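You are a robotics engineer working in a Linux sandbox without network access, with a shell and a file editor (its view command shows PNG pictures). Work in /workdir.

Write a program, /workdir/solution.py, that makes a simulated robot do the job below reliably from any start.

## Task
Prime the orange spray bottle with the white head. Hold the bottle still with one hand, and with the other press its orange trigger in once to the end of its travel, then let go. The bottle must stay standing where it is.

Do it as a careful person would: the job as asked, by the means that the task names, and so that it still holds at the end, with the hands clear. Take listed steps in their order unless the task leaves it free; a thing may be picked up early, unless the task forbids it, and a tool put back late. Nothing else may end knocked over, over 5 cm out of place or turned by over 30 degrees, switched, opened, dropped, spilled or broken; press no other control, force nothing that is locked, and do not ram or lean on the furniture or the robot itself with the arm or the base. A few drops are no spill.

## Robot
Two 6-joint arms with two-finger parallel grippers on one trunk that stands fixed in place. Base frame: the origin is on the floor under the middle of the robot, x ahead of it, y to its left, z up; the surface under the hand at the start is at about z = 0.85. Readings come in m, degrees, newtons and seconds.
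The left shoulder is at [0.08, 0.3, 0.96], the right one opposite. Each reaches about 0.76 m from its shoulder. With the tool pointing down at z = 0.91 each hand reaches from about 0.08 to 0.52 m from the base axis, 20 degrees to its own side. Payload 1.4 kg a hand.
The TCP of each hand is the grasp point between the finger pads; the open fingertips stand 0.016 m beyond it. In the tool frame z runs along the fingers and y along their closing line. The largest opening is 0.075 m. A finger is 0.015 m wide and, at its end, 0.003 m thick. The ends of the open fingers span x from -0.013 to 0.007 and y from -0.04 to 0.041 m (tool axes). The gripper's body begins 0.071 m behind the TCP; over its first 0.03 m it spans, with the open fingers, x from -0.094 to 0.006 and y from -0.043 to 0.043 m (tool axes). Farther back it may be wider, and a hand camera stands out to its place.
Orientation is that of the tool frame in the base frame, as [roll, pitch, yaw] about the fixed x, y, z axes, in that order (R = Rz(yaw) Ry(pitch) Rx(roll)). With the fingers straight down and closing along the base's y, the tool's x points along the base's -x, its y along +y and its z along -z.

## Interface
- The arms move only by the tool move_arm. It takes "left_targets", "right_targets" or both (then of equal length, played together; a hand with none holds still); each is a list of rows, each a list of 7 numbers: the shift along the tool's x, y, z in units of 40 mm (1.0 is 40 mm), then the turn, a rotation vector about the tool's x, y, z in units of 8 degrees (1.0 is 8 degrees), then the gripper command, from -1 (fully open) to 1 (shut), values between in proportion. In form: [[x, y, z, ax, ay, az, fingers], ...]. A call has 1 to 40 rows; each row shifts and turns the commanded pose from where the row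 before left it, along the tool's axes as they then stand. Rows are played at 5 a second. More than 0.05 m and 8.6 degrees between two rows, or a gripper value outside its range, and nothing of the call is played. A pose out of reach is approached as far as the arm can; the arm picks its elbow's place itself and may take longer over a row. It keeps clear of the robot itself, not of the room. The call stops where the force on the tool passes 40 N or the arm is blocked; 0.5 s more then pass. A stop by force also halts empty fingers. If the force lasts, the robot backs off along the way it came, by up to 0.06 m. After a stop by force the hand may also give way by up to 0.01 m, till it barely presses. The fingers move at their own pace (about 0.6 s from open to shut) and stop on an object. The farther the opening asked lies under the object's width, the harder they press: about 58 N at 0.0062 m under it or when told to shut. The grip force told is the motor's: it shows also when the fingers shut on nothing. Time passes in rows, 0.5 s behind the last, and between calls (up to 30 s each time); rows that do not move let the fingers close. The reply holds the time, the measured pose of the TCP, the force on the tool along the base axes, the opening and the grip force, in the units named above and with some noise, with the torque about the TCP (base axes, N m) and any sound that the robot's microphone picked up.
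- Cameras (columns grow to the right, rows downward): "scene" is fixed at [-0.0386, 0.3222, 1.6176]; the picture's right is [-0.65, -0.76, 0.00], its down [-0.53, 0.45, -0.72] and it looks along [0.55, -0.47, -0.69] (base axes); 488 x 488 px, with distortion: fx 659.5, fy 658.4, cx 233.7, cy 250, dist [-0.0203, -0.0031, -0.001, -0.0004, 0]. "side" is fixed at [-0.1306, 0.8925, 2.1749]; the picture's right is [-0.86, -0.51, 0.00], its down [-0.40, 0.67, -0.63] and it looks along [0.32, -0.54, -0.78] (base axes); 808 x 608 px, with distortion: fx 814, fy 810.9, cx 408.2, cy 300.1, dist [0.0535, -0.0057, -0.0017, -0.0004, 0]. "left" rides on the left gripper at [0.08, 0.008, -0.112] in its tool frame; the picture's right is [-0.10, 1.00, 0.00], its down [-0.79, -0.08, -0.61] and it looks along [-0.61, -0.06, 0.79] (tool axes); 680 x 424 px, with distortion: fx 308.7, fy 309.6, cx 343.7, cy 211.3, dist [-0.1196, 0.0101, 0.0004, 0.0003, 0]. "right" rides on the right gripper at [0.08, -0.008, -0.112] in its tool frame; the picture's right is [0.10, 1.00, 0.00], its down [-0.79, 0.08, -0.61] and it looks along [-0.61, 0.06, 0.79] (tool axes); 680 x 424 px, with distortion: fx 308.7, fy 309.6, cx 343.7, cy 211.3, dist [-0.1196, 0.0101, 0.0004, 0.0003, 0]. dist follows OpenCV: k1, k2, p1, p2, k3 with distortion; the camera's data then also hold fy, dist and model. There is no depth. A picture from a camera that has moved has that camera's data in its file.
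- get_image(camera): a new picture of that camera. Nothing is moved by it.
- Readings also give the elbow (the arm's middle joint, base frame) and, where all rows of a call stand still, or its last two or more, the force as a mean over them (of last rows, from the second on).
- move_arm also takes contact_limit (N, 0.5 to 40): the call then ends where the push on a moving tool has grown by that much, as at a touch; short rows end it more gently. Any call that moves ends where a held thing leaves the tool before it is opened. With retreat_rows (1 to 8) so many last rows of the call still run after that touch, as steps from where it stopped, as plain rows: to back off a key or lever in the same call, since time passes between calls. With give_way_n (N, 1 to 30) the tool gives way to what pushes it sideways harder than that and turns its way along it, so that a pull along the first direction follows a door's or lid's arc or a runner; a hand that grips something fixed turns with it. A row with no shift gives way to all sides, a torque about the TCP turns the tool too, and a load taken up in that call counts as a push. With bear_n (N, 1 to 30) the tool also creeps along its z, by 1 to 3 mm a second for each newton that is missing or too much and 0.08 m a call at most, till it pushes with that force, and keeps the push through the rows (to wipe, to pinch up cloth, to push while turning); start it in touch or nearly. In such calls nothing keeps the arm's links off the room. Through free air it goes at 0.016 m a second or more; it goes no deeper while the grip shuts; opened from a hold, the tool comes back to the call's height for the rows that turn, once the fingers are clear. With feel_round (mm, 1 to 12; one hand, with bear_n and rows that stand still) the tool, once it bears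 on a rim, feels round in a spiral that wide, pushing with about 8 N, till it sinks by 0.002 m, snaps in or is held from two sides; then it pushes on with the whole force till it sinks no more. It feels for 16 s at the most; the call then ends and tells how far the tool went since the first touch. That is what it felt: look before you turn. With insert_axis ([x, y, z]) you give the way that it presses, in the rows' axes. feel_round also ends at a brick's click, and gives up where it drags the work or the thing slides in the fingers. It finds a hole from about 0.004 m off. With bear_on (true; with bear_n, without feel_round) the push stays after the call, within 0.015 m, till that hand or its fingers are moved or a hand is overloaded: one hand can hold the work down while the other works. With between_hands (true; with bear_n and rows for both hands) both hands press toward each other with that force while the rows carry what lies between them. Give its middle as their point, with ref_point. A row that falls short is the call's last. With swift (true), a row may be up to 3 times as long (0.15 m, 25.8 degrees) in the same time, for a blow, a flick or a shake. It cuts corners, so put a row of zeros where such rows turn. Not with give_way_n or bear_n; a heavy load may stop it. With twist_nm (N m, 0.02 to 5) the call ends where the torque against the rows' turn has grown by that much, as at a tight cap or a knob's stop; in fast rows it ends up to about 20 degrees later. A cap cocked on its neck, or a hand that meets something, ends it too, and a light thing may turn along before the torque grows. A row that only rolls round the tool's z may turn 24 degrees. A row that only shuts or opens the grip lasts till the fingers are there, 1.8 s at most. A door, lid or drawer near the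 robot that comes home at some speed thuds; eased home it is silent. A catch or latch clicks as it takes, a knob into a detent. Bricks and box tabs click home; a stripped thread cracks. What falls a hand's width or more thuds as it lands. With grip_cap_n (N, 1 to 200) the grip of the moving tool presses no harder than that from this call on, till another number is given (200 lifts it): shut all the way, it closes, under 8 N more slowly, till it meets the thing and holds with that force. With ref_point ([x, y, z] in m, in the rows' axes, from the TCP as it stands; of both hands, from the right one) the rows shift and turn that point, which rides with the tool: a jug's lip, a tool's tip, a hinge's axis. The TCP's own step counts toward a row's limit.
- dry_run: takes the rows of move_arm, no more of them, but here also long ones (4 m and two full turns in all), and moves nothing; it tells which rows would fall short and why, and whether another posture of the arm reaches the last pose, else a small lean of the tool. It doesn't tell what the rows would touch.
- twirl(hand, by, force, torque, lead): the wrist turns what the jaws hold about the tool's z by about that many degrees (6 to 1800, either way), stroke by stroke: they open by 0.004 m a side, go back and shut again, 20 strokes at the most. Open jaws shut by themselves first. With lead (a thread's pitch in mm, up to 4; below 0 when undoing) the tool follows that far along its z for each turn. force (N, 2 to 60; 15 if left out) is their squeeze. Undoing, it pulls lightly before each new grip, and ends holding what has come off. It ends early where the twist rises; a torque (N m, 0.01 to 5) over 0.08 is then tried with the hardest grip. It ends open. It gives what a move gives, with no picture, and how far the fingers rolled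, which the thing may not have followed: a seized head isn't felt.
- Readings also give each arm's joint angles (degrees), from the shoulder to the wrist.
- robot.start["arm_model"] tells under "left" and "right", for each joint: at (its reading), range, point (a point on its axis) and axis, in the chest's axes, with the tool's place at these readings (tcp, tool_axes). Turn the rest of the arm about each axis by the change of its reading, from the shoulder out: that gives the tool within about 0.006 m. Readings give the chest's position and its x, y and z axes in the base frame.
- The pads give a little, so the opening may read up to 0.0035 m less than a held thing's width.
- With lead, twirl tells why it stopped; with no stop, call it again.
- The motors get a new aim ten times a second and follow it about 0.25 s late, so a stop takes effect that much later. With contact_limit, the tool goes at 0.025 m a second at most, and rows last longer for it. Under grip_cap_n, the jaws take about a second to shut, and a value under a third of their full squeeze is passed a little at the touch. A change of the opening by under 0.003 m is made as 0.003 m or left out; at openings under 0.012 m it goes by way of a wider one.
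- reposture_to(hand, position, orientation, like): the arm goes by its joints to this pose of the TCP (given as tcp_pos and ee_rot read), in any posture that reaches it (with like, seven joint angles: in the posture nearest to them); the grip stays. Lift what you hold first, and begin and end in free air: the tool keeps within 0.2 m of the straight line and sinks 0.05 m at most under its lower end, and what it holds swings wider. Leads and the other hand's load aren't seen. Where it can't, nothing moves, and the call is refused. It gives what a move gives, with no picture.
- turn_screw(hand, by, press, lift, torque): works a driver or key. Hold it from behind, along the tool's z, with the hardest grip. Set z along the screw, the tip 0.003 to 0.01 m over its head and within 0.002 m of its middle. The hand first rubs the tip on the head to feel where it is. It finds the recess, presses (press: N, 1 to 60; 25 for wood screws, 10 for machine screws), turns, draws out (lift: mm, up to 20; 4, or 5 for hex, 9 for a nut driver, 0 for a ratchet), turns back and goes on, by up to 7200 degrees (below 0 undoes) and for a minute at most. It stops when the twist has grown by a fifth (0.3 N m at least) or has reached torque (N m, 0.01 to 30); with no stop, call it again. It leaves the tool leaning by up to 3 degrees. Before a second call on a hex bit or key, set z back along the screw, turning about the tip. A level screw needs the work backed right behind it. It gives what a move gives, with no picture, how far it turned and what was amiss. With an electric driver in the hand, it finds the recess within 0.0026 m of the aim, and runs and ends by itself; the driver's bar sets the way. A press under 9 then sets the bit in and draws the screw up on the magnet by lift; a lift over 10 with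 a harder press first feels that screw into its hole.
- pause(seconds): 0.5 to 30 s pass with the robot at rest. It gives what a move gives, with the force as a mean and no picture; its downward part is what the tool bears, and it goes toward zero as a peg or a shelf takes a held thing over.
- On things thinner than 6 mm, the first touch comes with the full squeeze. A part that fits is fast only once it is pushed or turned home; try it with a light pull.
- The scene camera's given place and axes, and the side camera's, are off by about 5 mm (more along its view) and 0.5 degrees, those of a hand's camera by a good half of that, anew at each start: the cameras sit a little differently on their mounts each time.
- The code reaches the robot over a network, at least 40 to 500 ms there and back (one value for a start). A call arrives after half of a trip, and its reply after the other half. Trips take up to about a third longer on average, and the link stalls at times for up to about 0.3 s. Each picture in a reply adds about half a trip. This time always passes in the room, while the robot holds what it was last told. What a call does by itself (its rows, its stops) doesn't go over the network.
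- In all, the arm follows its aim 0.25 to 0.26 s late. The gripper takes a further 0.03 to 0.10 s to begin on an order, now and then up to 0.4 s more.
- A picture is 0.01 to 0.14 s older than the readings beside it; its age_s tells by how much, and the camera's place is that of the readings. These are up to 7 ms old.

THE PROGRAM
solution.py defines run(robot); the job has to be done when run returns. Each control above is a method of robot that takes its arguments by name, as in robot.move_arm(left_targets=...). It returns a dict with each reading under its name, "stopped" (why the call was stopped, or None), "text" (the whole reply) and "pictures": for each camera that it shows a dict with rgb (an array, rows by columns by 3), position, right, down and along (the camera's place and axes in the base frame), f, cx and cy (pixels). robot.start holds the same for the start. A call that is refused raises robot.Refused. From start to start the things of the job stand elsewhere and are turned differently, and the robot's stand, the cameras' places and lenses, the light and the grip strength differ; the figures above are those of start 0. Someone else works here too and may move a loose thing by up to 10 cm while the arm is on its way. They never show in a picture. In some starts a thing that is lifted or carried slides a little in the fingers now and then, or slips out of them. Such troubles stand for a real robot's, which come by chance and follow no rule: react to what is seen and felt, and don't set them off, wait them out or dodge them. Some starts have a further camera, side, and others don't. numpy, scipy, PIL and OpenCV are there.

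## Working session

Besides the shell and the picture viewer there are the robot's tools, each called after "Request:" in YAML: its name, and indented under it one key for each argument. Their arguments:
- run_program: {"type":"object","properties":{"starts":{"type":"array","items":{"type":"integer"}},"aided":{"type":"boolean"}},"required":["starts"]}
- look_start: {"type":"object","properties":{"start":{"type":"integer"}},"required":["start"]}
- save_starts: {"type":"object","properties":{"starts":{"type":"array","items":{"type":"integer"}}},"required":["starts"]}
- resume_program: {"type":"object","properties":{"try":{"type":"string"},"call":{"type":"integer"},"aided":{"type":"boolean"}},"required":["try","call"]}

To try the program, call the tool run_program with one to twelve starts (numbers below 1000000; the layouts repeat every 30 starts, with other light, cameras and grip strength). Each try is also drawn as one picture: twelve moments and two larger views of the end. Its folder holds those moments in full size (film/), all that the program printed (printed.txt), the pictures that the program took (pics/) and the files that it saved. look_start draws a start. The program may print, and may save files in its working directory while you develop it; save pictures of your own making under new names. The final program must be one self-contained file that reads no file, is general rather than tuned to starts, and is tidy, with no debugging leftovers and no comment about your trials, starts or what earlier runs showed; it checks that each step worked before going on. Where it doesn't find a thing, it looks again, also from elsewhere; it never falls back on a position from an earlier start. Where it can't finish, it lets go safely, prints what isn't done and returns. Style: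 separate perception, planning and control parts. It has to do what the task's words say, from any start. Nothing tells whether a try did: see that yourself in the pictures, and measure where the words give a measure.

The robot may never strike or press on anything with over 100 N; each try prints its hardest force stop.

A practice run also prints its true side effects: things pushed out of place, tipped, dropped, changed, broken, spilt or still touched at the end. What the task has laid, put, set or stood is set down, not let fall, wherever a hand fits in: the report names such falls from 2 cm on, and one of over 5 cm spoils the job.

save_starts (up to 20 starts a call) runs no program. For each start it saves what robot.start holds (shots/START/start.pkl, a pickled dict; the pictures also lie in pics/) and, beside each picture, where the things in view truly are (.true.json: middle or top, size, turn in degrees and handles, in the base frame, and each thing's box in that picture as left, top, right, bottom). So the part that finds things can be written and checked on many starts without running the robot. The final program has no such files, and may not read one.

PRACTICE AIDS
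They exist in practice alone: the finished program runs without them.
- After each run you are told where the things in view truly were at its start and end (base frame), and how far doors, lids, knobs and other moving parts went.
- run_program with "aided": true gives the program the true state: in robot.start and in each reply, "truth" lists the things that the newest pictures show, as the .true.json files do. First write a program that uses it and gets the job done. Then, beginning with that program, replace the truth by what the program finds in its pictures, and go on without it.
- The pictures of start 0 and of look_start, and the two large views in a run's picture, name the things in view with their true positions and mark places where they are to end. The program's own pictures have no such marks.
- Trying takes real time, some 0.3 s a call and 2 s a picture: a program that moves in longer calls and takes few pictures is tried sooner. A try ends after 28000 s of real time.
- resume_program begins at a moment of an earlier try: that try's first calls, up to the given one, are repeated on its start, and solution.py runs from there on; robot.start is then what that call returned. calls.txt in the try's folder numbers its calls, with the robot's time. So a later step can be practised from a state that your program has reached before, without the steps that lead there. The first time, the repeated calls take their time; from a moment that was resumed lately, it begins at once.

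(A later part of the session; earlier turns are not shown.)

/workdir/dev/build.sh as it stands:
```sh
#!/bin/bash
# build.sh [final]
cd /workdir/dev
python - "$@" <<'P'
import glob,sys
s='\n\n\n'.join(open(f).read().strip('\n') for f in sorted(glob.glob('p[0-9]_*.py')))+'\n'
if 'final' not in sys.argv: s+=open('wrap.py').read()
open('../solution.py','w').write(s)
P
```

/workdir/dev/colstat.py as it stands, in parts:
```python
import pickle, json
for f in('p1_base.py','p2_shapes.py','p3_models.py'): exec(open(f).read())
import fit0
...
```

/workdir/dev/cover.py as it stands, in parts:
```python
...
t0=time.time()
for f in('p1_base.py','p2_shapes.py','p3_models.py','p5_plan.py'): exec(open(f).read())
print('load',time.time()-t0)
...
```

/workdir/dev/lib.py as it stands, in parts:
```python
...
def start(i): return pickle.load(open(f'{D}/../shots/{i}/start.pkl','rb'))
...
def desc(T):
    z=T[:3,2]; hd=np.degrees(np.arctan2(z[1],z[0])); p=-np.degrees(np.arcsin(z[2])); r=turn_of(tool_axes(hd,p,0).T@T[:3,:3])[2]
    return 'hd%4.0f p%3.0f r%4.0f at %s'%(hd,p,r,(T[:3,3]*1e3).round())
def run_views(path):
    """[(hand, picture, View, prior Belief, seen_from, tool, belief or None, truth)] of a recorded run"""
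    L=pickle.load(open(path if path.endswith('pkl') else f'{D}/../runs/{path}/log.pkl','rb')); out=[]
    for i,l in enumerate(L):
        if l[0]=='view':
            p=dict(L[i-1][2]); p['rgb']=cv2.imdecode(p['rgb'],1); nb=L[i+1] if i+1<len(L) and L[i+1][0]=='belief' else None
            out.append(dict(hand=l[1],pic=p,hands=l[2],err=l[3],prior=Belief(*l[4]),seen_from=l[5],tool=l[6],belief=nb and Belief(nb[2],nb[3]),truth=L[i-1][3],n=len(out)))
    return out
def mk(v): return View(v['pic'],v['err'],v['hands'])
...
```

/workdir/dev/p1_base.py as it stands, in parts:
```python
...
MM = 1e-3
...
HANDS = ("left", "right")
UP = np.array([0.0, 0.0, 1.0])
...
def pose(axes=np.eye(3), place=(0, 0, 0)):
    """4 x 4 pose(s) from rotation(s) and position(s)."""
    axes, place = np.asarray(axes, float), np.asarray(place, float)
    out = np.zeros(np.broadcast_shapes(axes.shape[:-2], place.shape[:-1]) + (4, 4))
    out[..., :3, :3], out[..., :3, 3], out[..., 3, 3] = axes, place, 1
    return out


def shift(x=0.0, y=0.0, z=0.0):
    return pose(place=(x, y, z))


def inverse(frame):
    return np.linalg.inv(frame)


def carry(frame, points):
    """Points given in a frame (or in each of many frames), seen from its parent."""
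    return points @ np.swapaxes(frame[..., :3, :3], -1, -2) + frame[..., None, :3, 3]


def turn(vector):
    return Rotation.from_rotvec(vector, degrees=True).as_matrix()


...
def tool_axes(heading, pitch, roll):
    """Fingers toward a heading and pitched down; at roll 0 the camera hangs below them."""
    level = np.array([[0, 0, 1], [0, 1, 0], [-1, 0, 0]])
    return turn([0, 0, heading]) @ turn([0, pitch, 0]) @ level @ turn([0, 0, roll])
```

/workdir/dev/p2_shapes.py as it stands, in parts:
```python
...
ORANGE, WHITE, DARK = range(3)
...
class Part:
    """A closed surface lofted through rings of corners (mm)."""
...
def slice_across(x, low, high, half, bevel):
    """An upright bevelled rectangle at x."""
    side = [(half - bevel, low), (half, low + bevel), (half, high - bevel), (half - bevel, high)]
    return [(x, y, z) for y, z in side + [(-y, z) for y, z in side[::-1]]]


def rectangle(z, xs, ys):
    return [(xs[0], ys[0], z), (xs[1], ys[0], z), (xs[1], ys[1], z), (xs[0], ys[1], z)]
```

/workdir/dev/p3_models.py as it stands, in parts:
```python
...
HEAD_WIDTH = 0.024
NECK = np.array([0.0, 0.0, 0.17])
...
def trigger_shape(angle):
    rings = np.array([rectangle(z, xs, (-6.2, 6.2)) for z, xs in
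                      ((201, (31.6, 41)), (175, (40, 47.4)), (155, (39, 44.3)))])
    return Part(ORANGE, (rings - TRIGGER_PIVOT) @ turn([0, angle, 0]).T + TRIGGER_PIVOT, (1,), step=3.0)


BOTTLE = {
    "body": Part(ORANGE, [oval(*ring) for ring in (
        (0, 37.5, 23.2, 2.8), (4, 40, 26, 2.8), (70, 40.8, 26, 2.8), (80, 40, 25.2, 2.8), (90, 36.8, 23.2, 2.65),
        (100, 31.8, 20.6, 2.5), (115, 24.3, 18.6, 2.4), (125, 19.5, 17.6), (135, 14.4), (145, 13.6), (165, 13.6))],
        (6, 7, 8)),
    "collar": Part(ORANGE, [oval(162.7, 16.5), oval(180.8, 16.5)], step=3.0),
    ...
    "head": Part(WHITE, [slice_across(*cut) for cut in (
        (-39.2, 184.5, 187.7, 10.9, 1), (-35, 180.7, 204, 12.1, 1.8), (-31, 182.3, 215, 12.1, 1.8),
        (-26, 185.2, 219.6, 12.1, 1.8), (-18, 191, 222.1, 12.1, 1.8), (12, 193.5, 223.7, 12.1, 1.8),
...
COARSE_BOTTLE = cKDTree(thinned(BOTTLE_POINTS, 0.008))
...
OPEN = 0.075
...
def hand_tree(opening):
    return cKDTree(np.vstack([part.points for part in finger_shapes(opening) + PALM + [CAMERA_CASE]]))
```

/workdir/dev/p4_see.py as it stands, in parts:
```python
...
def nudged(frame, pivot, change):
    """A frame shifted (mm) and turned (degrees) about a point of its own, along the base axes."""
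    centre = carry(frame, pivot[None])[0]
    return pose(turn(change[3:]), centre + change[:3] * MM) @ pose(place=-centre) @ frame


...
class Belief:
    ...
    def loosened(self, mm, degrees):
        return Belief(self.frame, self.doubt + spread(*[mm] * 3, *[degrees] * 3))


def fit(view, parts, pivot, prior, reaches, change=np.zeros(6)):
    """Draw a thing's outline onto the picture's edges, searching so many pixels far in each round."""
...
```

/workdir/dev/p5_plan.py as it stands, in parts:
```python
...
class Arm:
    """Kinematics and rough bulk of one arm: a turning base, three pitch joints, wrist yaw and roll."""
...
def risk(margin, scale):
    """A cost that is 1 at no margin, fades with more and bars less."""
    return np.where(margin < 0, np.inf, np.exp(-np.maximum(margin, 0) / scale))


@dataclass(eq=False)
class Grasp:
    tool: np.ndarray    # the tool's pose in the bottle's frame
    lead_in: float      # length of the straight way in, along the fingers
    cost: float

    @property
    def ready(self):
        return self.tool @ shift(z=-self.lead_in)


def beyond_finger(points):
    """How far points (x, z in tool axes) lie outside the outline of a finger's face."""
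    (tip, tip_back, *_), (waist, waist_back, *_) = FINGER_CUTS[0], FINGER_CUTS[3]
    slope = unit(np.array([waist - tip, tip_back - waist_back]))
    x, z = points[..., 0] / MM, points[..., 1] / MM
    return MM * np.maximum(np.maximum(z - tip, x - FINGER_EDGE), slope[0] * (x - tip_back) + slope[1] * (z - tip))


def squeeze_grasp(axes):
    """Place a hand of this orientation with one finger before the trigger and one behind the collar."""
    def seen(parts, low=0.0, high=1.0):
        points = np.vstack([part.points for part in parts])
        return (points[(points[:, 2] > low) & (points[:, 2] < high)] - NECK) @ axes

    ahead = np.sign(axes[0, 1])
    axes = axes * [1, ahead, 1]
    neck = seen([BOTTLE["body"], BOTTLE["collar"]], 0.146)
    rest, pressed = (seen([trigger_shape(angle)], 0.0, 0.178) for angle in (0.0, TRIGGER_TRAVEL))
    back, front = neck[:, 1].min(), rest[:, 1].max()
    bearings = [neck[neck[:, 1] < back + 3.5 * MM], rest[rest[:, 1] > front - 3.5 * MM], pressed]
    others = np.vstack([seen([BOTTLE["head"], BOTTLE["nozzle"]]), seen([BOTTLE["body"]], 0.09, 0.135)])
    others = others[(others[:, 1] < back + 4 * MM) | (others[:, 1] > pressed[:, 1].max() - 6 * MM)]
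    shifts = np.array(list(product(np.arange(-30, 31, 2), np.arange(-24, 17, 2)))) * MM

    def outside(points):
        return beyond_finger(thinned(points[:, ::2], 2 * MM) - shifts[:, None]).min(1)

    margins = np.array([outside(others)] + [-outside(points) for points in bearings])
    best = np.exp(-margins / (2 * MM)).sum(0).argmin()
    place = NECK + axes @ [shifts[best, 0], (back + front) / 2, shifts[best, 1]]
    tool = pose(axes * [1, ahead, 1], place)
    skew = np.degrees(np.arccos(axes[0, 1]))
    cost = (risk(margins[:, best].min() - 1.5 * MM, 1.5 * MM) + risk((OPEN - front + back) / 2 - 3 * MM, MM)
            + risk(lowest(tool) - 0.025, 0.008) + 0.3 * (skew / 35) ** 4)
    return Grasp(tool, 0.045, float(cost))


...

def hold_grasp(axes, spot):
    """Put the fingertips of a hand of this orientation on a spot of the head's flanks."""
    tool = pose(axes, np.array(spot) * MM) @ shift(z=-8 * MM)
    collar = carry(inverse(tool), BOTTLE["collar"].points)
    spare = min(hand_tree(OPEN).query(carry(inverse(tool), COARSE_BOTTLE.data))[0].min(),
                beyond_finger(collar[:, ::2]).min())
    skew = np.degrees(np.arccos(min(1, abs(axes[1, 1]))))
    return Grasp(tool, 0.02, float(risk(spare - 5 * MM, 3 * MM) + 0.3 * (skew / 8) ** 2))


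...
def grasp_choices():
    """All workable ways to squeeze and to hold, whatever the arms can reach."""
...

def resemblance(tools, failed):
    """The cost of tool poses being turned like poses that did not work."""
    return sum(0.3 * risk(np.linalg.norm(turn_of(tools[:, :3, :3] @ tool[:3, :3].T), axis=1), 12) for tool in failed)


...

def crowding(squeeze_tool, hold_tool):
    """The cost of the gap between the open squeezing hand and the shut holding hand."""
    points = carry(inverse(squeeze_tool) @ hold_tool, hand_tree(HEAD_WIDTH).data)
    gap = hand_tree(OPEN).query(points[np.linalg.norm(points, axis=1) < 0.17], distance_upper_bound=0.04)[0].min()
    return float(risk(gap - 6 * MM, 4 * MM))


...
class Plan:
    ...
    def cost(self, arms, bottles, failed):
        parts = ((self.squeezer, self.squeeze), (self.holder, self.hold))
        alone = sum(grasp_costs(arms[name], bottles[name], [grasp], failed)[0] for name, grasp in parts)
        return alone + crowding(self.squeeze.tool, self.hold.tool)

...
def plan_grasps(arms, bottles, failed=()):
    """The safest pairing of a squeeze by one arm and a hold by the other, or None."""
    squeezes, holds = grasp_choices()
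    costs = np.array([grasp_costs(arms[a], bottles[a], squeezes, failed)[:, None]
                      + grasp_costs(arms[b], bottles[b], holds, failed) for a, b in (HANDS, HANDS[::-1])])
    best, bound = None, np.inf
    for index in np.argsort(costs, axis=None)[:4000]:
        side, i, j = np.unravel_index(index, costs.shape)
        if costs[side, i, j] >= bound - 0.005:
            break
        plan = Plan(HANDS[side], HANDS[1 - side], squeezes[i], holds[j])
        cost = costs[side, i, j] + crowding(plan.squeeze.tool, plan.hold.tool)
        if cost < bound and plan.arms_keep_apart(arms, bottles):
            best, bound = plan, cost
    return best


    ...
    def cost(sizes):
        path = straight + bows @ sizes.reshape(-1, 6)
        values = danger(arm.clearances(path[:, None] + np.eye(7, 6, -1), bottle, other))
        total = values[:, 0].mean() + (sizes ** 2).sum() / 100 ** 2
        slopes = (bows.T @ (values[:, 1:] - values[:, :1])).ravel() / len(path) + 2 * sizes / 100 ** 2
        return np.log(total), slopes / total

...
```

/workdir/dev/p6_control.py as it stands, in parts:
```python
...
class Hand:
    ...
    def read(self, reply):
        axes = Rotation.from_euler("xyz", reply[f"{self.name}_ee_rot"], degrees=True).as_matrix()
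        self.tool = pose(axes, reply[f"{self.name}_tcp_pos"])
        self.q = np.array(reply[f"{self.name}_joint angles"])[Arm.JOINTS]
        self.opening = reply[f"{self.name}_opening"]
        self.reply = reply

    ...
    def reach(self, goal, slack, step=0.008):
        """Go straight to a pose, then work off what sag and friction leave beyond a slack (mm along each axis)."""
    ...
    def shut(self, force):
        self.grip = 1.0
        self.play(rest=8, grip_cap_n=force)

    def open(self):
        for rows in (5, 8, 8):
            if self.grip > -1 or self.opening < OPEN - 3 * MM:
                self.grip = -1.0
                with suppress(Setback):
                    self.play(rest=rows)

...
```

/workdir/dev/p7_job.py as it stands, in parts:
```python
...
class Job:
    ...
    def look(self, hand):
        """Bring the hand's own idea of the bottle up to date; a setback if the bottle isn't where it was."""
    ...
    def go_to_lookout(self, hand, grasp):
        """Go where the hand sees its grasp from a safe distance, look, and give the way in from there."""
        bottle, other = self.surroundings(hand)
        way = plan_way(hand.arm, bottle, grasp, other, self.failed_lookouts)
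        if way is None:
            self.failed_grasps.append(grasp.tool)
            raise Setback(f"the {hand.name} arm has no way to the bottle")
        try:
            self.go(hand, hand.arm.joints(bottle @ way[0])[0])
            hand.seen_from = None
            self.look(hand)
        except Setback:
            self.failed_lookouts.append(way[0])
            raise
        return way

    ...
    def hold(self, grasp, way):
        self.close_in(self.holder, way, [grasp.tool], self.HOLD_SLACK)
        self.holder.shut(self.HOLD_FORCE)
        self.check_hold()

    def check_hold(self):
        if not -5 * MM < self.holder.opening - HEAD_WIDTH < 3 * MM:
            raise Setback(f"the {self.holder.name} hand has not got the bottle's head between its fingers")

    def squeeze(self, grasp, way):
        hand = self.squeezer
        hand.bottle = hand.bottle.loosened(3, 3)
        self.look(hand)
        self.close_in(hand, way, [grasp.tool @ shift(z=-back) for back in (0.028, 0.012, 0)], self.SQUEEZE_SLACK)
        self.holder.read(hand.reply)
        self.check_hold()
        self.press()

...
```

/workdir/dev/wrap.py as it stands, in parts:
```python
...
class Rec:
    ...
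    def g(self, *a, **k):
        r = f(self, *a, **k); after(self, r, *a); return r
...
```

View /workdir/dev/m1.png

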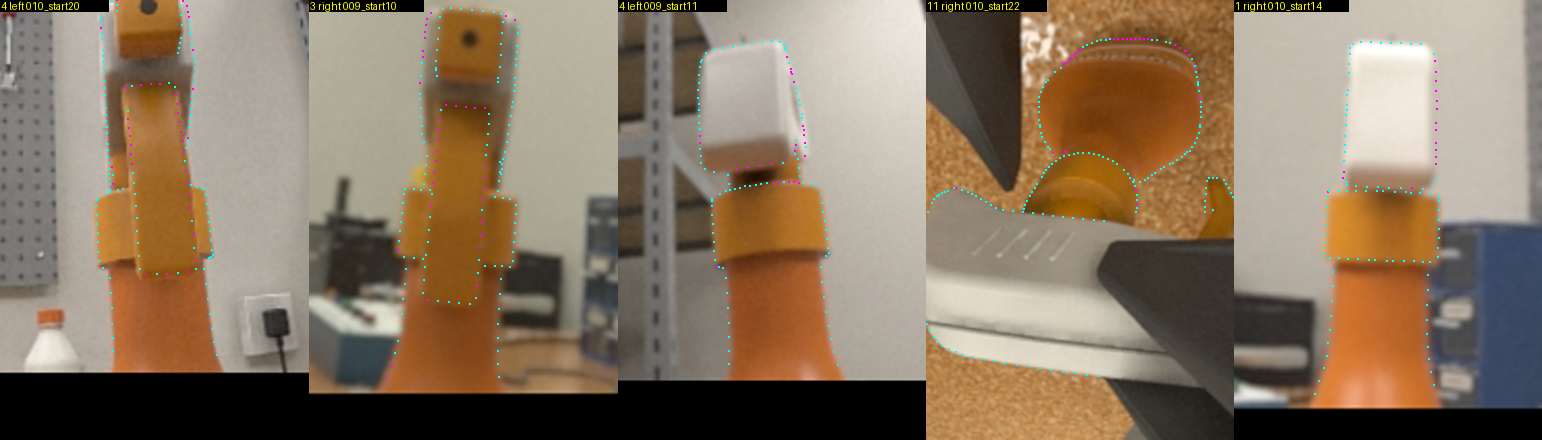

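```bash
cd /workdir/dev; cat > t_shape3.py <<'E'
from lib import *
np.set_printoptions(suppress=True,linewidth=200,precision=2)
VS=[]
for run in sorted(glob.glob('../runs/00[89]_*')+glob.glob('../runs/010_*')):
    for v in run_views(os.path.basename(run)):
        if v['belief'] is None: continue
        e=carry(inverse(v['belief'].frame),mk(v).eye[None])[0]
        if abs(e[1])<abs(e[0])*.5 and v['n'] in (3,4,5,6): VS.append((mk(v),v['belief'].loosened(1,.5)))
print(len(VS))
P=dict(w0=10.9,w1=12.1,w2=12.1,w3=12.1,w4=12.1,w5=12.1,w6=12.1,w7=10.6,bev=1.8,nz=7.7,t0=6.2,t1=6.2,t2=6.2,ttop=201.)
def parts(P):
    b=P['bev']
    head=Part(WHITE,[slice_across(*c) for c in ((-39.2,184.5,187.7,P['w0'],1),(-35,180.7,204,P['w1'],b),(-31,182.3,215,P['w2'],b),(-26,185.2,219.6,P['w3'],b),(-18,191,222.1,P['w4'],b),(12,193.5,223.7,P['w5'],b),(43,203,225,P['w6'],b),(44.4,204.4,223.5,P['w7'],1))],(4,),step=3.)
    nz=Part(ORANGE,[slice_across(x,206.3,222,P['nz'],1) for x in (44,59)],step=3.)
    tr=Part(ORANGE,[rectangle(z,xs,(-w,w)) for z,xs,w in ((P['ttop'],(31.6,41),P['t0']),(175,(40,47.4),P['t1']),(155,(39,44.3),P['t2']))],(1,),step=3.)
    return list({**BOTTLE,'head':head,'nozzle':nz,'trigger':tr}.values())
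def score(P):
    ps=parts(P); return np.mean([fit(v,ps,NECK,b,(3,2)).support for v,b in VS])
best=score(P); print(best,flush=True)
for groups in (['w0','w1','w2','w3','w4','w5','w6','w7'],['w0','w1','w2'],['w0','w1','w2','w3'],['w6','w7'],['w4','w5'],['bev'],['nz'],['t0','t1','t2'],['t0'],['t2'],['ttop'],['w0'],['w7']):
    for sg in (-1,1):
        moved=False
        while True:
            Q={**P,**{k:P[k]+sg*(.8 if k=='ttop' else .3) for k in groups}}; s=score(Q)
            if s>best+5e-4: P,best,moved=Q,s,True
            else: break
        if moved: break
    print(groups,'%.4f'%best,flush=True)
print({k:round(v,1) for k,v in P.items()})
E
python t_shape3.py
```

```text
89
0.8730139298602105
['w0', 'w1', 'w2', 'w3', 'w4', 'w5', 'w6', 'w7'] 0.8730
['w0', 'w1', 'w2'] 0.8730
['w0', 'w1', 'w2', 'w3'] 0.8730
['w6', 'w7'] 0.8730
['w4', 'w5'] 0.8730
['bev'] 0.8765
['nz'] 0.8765
['t0', 't1', 't2'] 0.8920
['t0'] 0.8920
['t2'] 0.8920
['ttop'] 0.8945
['w0'] 0.8983
['w7'] 0.8983
{'w0': 11.5, 'w1': 12.1, 'w2': 12.1, 'w3': 12.1, 'w4': 12.1, 'w5': 12.1, 'w6': 12.1, 'w7': 10.6, 'bev': 2.1, 'nz': 7.7, 't0': 6.8, 't1': 6.8, 't2': 6.8, 'ttop': 200.2}
```

```bash
cd /workdir/dev; python - <<'E'
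def rep(f,a,b):
    s=open(f).read(); assert s.count(a)==1,(f,a,s.count(a)); open(f,'w').write(s.replace(a,b))
rep('p3_models.py','(-6.2, 6.2)','(-6.8, 6.8)'); rep('p3_models.py','((201, (31.6, 41))','((200.2, (31.8, 41.2))')
rep('p3_models.py','187.7, 10.9, 1)','187.7, 11.5, 1)')
s=open('p3_models.py').read(); open('p3_models.py','w').write(s.replace('12.1, 1.8)','12.1, 2.1)'))
E
cat > t_cover.py <<'E'
from lib import *
s=start(0); arms={h:Arm(s,h) for h in HANDS}
sq,ho=grasp_choices()
if sys.argv[1]=='wide':
    ex=[hold_grasp(turn([0,0,skew])@tool_axes(0,pitch,roll),spot) for pitch,roll in ((0,0),(10,0),(-10,0),(170,180),(180,180),(190,180)) for spot in ((-22,0,205),(36,0,214)) for skew in (0,6,-6,12,-12,17,-17)]
    ho+=[g for g in ex if np.isfinite(g.cost)]; print(len(ex),len(ho))
    ex=[squeeze_grasp(tool_axes(side*h,p,t)) for side in(1,-1) for h in (68,74,136,142) for p in (-7,0,7) for t in (-12,0,12)]
    print([(desc(g.tool),round(g.cost,2)) for g in ex if np.isfinite(g.cost)][:12]); sq+=[g for g in ex if np.isfinite(g.cost)]
for r,az in((.6,27),(.63,20),(.63,27),(.65,0),(.65,10),(.65,20),(.65,25)):
        o=''
        for hd in range(0,360,15):
            B=pose(turn([0,0,hd]),(r*np.cos(np.radians(az)),r*np.sin(np.radians(az)),.85)); Bs={h:B for h in HANDS}
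            P=plan_grasps(arms,Bs); o+='  X' if P is None else ' %2d'%min(99,int(P.cost(arms,Bs,())*10))
        print(r,'%2d'%az,o,flush=True)
E
python t_cover.py base > a.txt & python t_cover.py wide > b.txt; wait; cat a.txt b.txt
```

```text
0.6 27  15 10  2  1  2  3  X 14  4  2  2  2  3  4  1  3  3  4 16  4  2  2  2  4
0.63 20   X  5  2  2  2  5  X  9  3  2  2  3  5  3  3  3  3  5  X  3  2  2  3  6
0.63 27   X  X 13  5  8  X  X  X 13  9  7  6  6 13  6  4  4 14  X  8  5  8  9  X
0.65  0   8  3  2  1  1  1  7  3  2  2  2  2  4  2  2  2  2  3  7  1  1  1  2  3
0.65 10  10  4  2  1  1  4 15  4  2  2  2  2  6  4  3  3  3  4  7  2  1  2  3  5
0.65 20   X 14  5  3  5  X  X 14  6  4  4  6  6  7  4  3  4 13  X  5  3  4  6  X
0.65 25   X  X  X  X  X  X  X  X  X  X 10 11 12  X  9  6  9  X  X 12 11 13  X  X
84 729
[('hd  74 p -7 r -12 at [ 19.  -3. 152.]', 0.85), ('hd  74 p -0 r -12 at [ 20.  -4. 148.]', 1.22), ('hd 136 p -7 r -12 at [ 21.  -0. 151.]', 1.39), ('hd 136 p -7 r   0 at [ 13.   3. 147.]', 1.53), ('hd 136 p -7 r  12 at [  7.   2. 152.]', 1.58), ('hd 136 p -0 r -12 at [ 23.  -2. 149.]', 1.51), ('hd 136 p -0 r   0 at [ 15.   1. 144.]', 1.13), ('hd 136 p -0 r  12 at [  1.   4. 141.]', 1.74), ('hd 142 p -7 r -12 at [ 20.   1. 150.]', 1.97), ('hd 142 p -7 r   0 at [ 13.   1. 147.]', 2.11), ('hd 142 p -7 r  12 at [  9.  -1. 154.]', 2.18), ('hd 142 p -0 r -12 at [ 24.  -2. 148.]', 2.6)]
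0.6 27  12  4  1  1  2  2  6 14  4  2  2  2  3  3  1  3  2  3  8  4  2  2  2  4
0.63 20  43  2  2  2  1  2 11  8  3  2  2  3  5  2  3  2  2  3 14  3  2  2  3  6
0.63 27   X 13  3  1  2  5 21  X 13  9  7  6  6  8  2  3  3  5 24  8  5  8  9  X
0.65  0   8  3  2  1  1  1  5  2  2  2  2  2  4  2  2  2  2  2  5  1  1  1  2  3
0.65 10  10  4  2  1  1  2 10  3  2  2  2  2  6  3  2  2  2  3  7  2  1  2  3  5
0.65 20   X  6  3  2  2  5 22 14  6  4  4  6  6  3  3  3  3  5 23  5  3  4  6 14
0.65 25   X 17  5  3  3 12  X  X  X  X 10 11 12 12  2  3  4 10 36 12 11 13  X  X
```

```bash
cd /workdir/dev; python - <<'E'
def sub(f,a,b,new):
    s=open(f).read(); i=s.index(a); j=s.index(b,i+1) if b else len(s); open(f,'w').write(s[:i]+new+s[j:])
def rep(f,a,b):
    s=open(f).read(); assert s.count(a)==1,(f,a,s.count(a)); open(f,'w').write(s.replace(a,b))
sub('p5_plan.py','@dataclass(eq=False)\nclass Grasp','def beyond_finger','''@dataclass(eq=False)
class Grasp:
    tool: np.ndarray    # the tool's pose in the bottle's frame
    lead_in: float      # length of the straight way in, along the fingers
    cost: float
    drag: np.ndarray    # how the bottle gives way when the fingers shut

    @property
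    def ready(self):
        return self.tool @ shift(z=-self.lead_in)

    @property
    def settled(self):
        return inverse(self.drag) @ self.tool


''')
rep('p5_plan.py','return Grasp(tool, 0.045, float(cost))','return Grasp(tool, 0.045, float(cost), pose())')
sub('p5_plan.py','def hold_grasp','def resemblance','''def hold_grasp(axes, spot, skew):
    """Put the fingertips on a spot of the head's flanks; coming askew reaches farther but turns the bottle."""
    drag = nudged(pose(), spot * MM, np.r_[0, 0, 0, skew * UP])
    tool = drag @ pose(axes, spot * MM) @ shift(z=-8 * MM)
    collar = carry(inverse(tool), BOTTLE["collar"].points)
    gaps = hand_tree(OPEN).query(carry(inverse(tool), COARSE_BOTTLE.data), distance_upper_bound=0.03)[0]
    spare = min(gaps.min(), beyond_finger(collar[:, ::2]).min())
    cost = risk(spare - 5 * MM, 3 * MM) + 0.3 * (skew / 8) ** 2 + 0.1 * ((spot[0] - 7) / 29) ** 6
    return Grasp(tool, 0.02, float(cost), drag)


@lru_cache(None)
def grasp_choices():
    """All workable ways to squeeze and to hold, whatever the arms can reach."""
    leans = [(pitch, 0) for pitch in (-14, -7, 0, 7, 14)] + [(pitch, 180) for pitch in range(0, 51, 10)]
    squeezes = [squeeze_grasp(tool_axes(side * heading, pitch, roll + tilt))
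                for side, heading, (pitch, roll), tilt in product((1, -1), range(74, 137, 6), leans, (-12, 0, 12))]
    spots = np.array([(-22, 0, 205), (-14, 0, 207), (2, 0, 207), (16, 0, 209), (28, 0, 212), (36, 0, 214)])
    slants = [(pitch, 0) for pitch in range(-10, 191, 10)]
    slants += product((-10, 0, 10, 170, 180, 190), (-17, -12, -6, 6, 12, 17))
    holds = [hold_grasp(tool_axes(0, pitch, roll), spot, skew)
             for (pitch, skew), roll, spot in product(slants, (0, 180), spots)]
    return [[grasp for grasp in grasps if np.isfinite(grasp.cost)] for grasps in (squeezes, holds)]


''')
sub('p5_plan.py','def crowding','@dataclass\nclass Plan','''def crowding(squeeze, hold):
    """The cost of the gap between the open squeezing hand and the shut holding hand."""
    points = carry(inverse(squeeze.tool) @ hold.settled, hand_tree(HEAD_WIDTH).data)
    gap = hand_tree(OPEN).query(points[np.linalg.norm(points, axis=1) < 0.17], distance_upper_bound=0.04)[0].min()
    return float(risk(gap - 6 * MM, 4 * MM))


''')
rep('p5_plan.py','crowding(self.squeeze.tool, self.hold.tool)','crowding(self.squeeze, self.hold)')
rep('p5_plan.py','crowding(plan.squeeze.tool, plan.hold.tool)','crowding(plan.squeeze, plan.hold)')
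rep('p7_job.py','''        self.holder.shut(self.HOLD_FORCE)
        self.check_hold()
''','''        self.holder.shut(self.HOLD_FORCE)
        self.check_hold()
        for hand in self.hands.values():
            hand.bottle = Belief(hand.bottle.frame @ grasp.drag, hand.bottle.doubt).loosened(3, 3)
''')
rep('p7_job.py','''        hand.bottle = hand.bottle.loosened(3, 3)
        self.look(hand)
''','''        self.look(hand)
''')
E
cat > t1.py <<'E'
from lib import *
import cProfile,pstats
cProfile.run('G=grasp_choices()','/tmp/p'); pstats.Stats('/tmp/p').sort_stats('tottime').print_stats(5); print([len(g) for g in G])
E
python t1.py | tail -12; ./build.sh; (python t_paths.py 0 3 4 10 11 14 20 > a.txt &  python t_paths.py $(seq 23 29) > b.txt; wait); cat a.txt b.txt
```

```text
   Ordered by: internal time
   List reduced from 149 to 5 due to restriction <5>

   ncalls  tottime  percall  cumtime  percall filename:lineno(function)
     3588    7.039    0.002    7.214    0.002 /workdir/dev/p5_plan.py:118(beyond_finger)
     2904    5.726    0.002   14.413    0.005 /workdir/dev/p5_plan.py:142(outside)
      684    0.908    0.001    1.067    0.002 /workdir/dev/p5_plan.py:159(hold_grasp)
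     2905    0.478    0.000    0.478    0.000 {method 'argsort' of 'numpy.ndarray' objects}
    16517    0.310    0.000    0.310    0.000 {method 'reduce' of 'numpy.ufunc' objects}


[541, 459]
 0 0.17 left  hd-110 p  7 r   0  | hd   0 p 30 r   0  | look hd   0 p 40 r   0 at [-113.    0.  291.] [ 97.  14.  82. 180. 112.] clutter 172
 3 0.37 left  hd  86 p -0 r -12  | hd 180 p 30 r  -0  | look hd 180 p 30 r  -0 at [173.   0. 296.] [ 30.  14.  34. 180. 102.] clutter 101
 4 0.25 right hd -92 p -0 r   0  | hd 180 p 40 r  -0  | look hd 180 p 40 r  -0 at [157.   0. 320.] [124.  14.  81. 143. 108.] clutter 173
10 0.31 left  hd  86 p -0 r   0  | hd 180 p 10 r  -0  | look hd 180 p 20 r  -0 at [186.  -0. 243.] [118.  14.  82. 164. 112.] clutter 169
11 0.40 right hd 110 p  7 r  -0  | hd   6 p-10 r  -0  | look hd  16 p 10 r   0 at [-173.  -44.  208.] [120.  15.  81. 180.  79.] clutter 138
14 0.21 left  hd-110 p  7 r   0  | hd   0 p-10 r   0  | look hd   0 p 10 r   0 at [-179.    0.  208.] [107.  14.  81. 180.  96.] clutter 131
20 0.18 right hd -92 p 20 r 180  | hd 180 p  0 r  -0  | look hd 170 p 10 r  -0 at [191. -27. 215.] [ 31.  14.  36. 120.  73.] clutter 157
23 0.24 right hd 110 p -0 r   0  | hd   0 p 20 r   0  | look hd  20 p 20 r   0 at [-121.  -51.  219.] [ 82.  14.  63. 123.  77.] clutter 94
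24 0.38 left  hd  86 p -0 r   0  | hd 180 p  0 r  -0  | look hd 180 p 10 r  -0 at [194.  -0. 215.] [ 20.  14.  81. 164.  92.] clutter 158
25 0.26 left  hd  92 p -0 r   0  | hd 180 p 40 r  -0  | look hd 180 p 40 r  -0 at [157.   0. 320.] [123.  14.  82. 138. 113.] clutter 138
26 0.17 left  hd-116 p 30 r 180  | hd   0 p 10 r   0  | look hd   0 p 30 r   0 at [-130.    0.  265.] [ 73.  14.  70. 136.  72.] clutter 125
27 0.30 left  hd  92 p -0 r   0  | hd 180 p 30 r  -0  | look hd 180 p 40 r  -0 at [157.  -0. 319.] [ 43.  14.  76. 161. 108.] clutter 193
28 0.22 left  hd -98 p -0 r   0  | hd   0 p 30 r   0  | look hd   0 p 40 r   0 at [-113.    0.  291.] [ 86.  15.  82. 150. 112.] clutter 138
29 0.29 right hd -92 p -0 r   0  | hd 180 p 40 r  -0  | look hd 180 p 40 r  -0 at [157.   0. 320.] [ 90.  14.  52. 143.  61.] clutter 149
```

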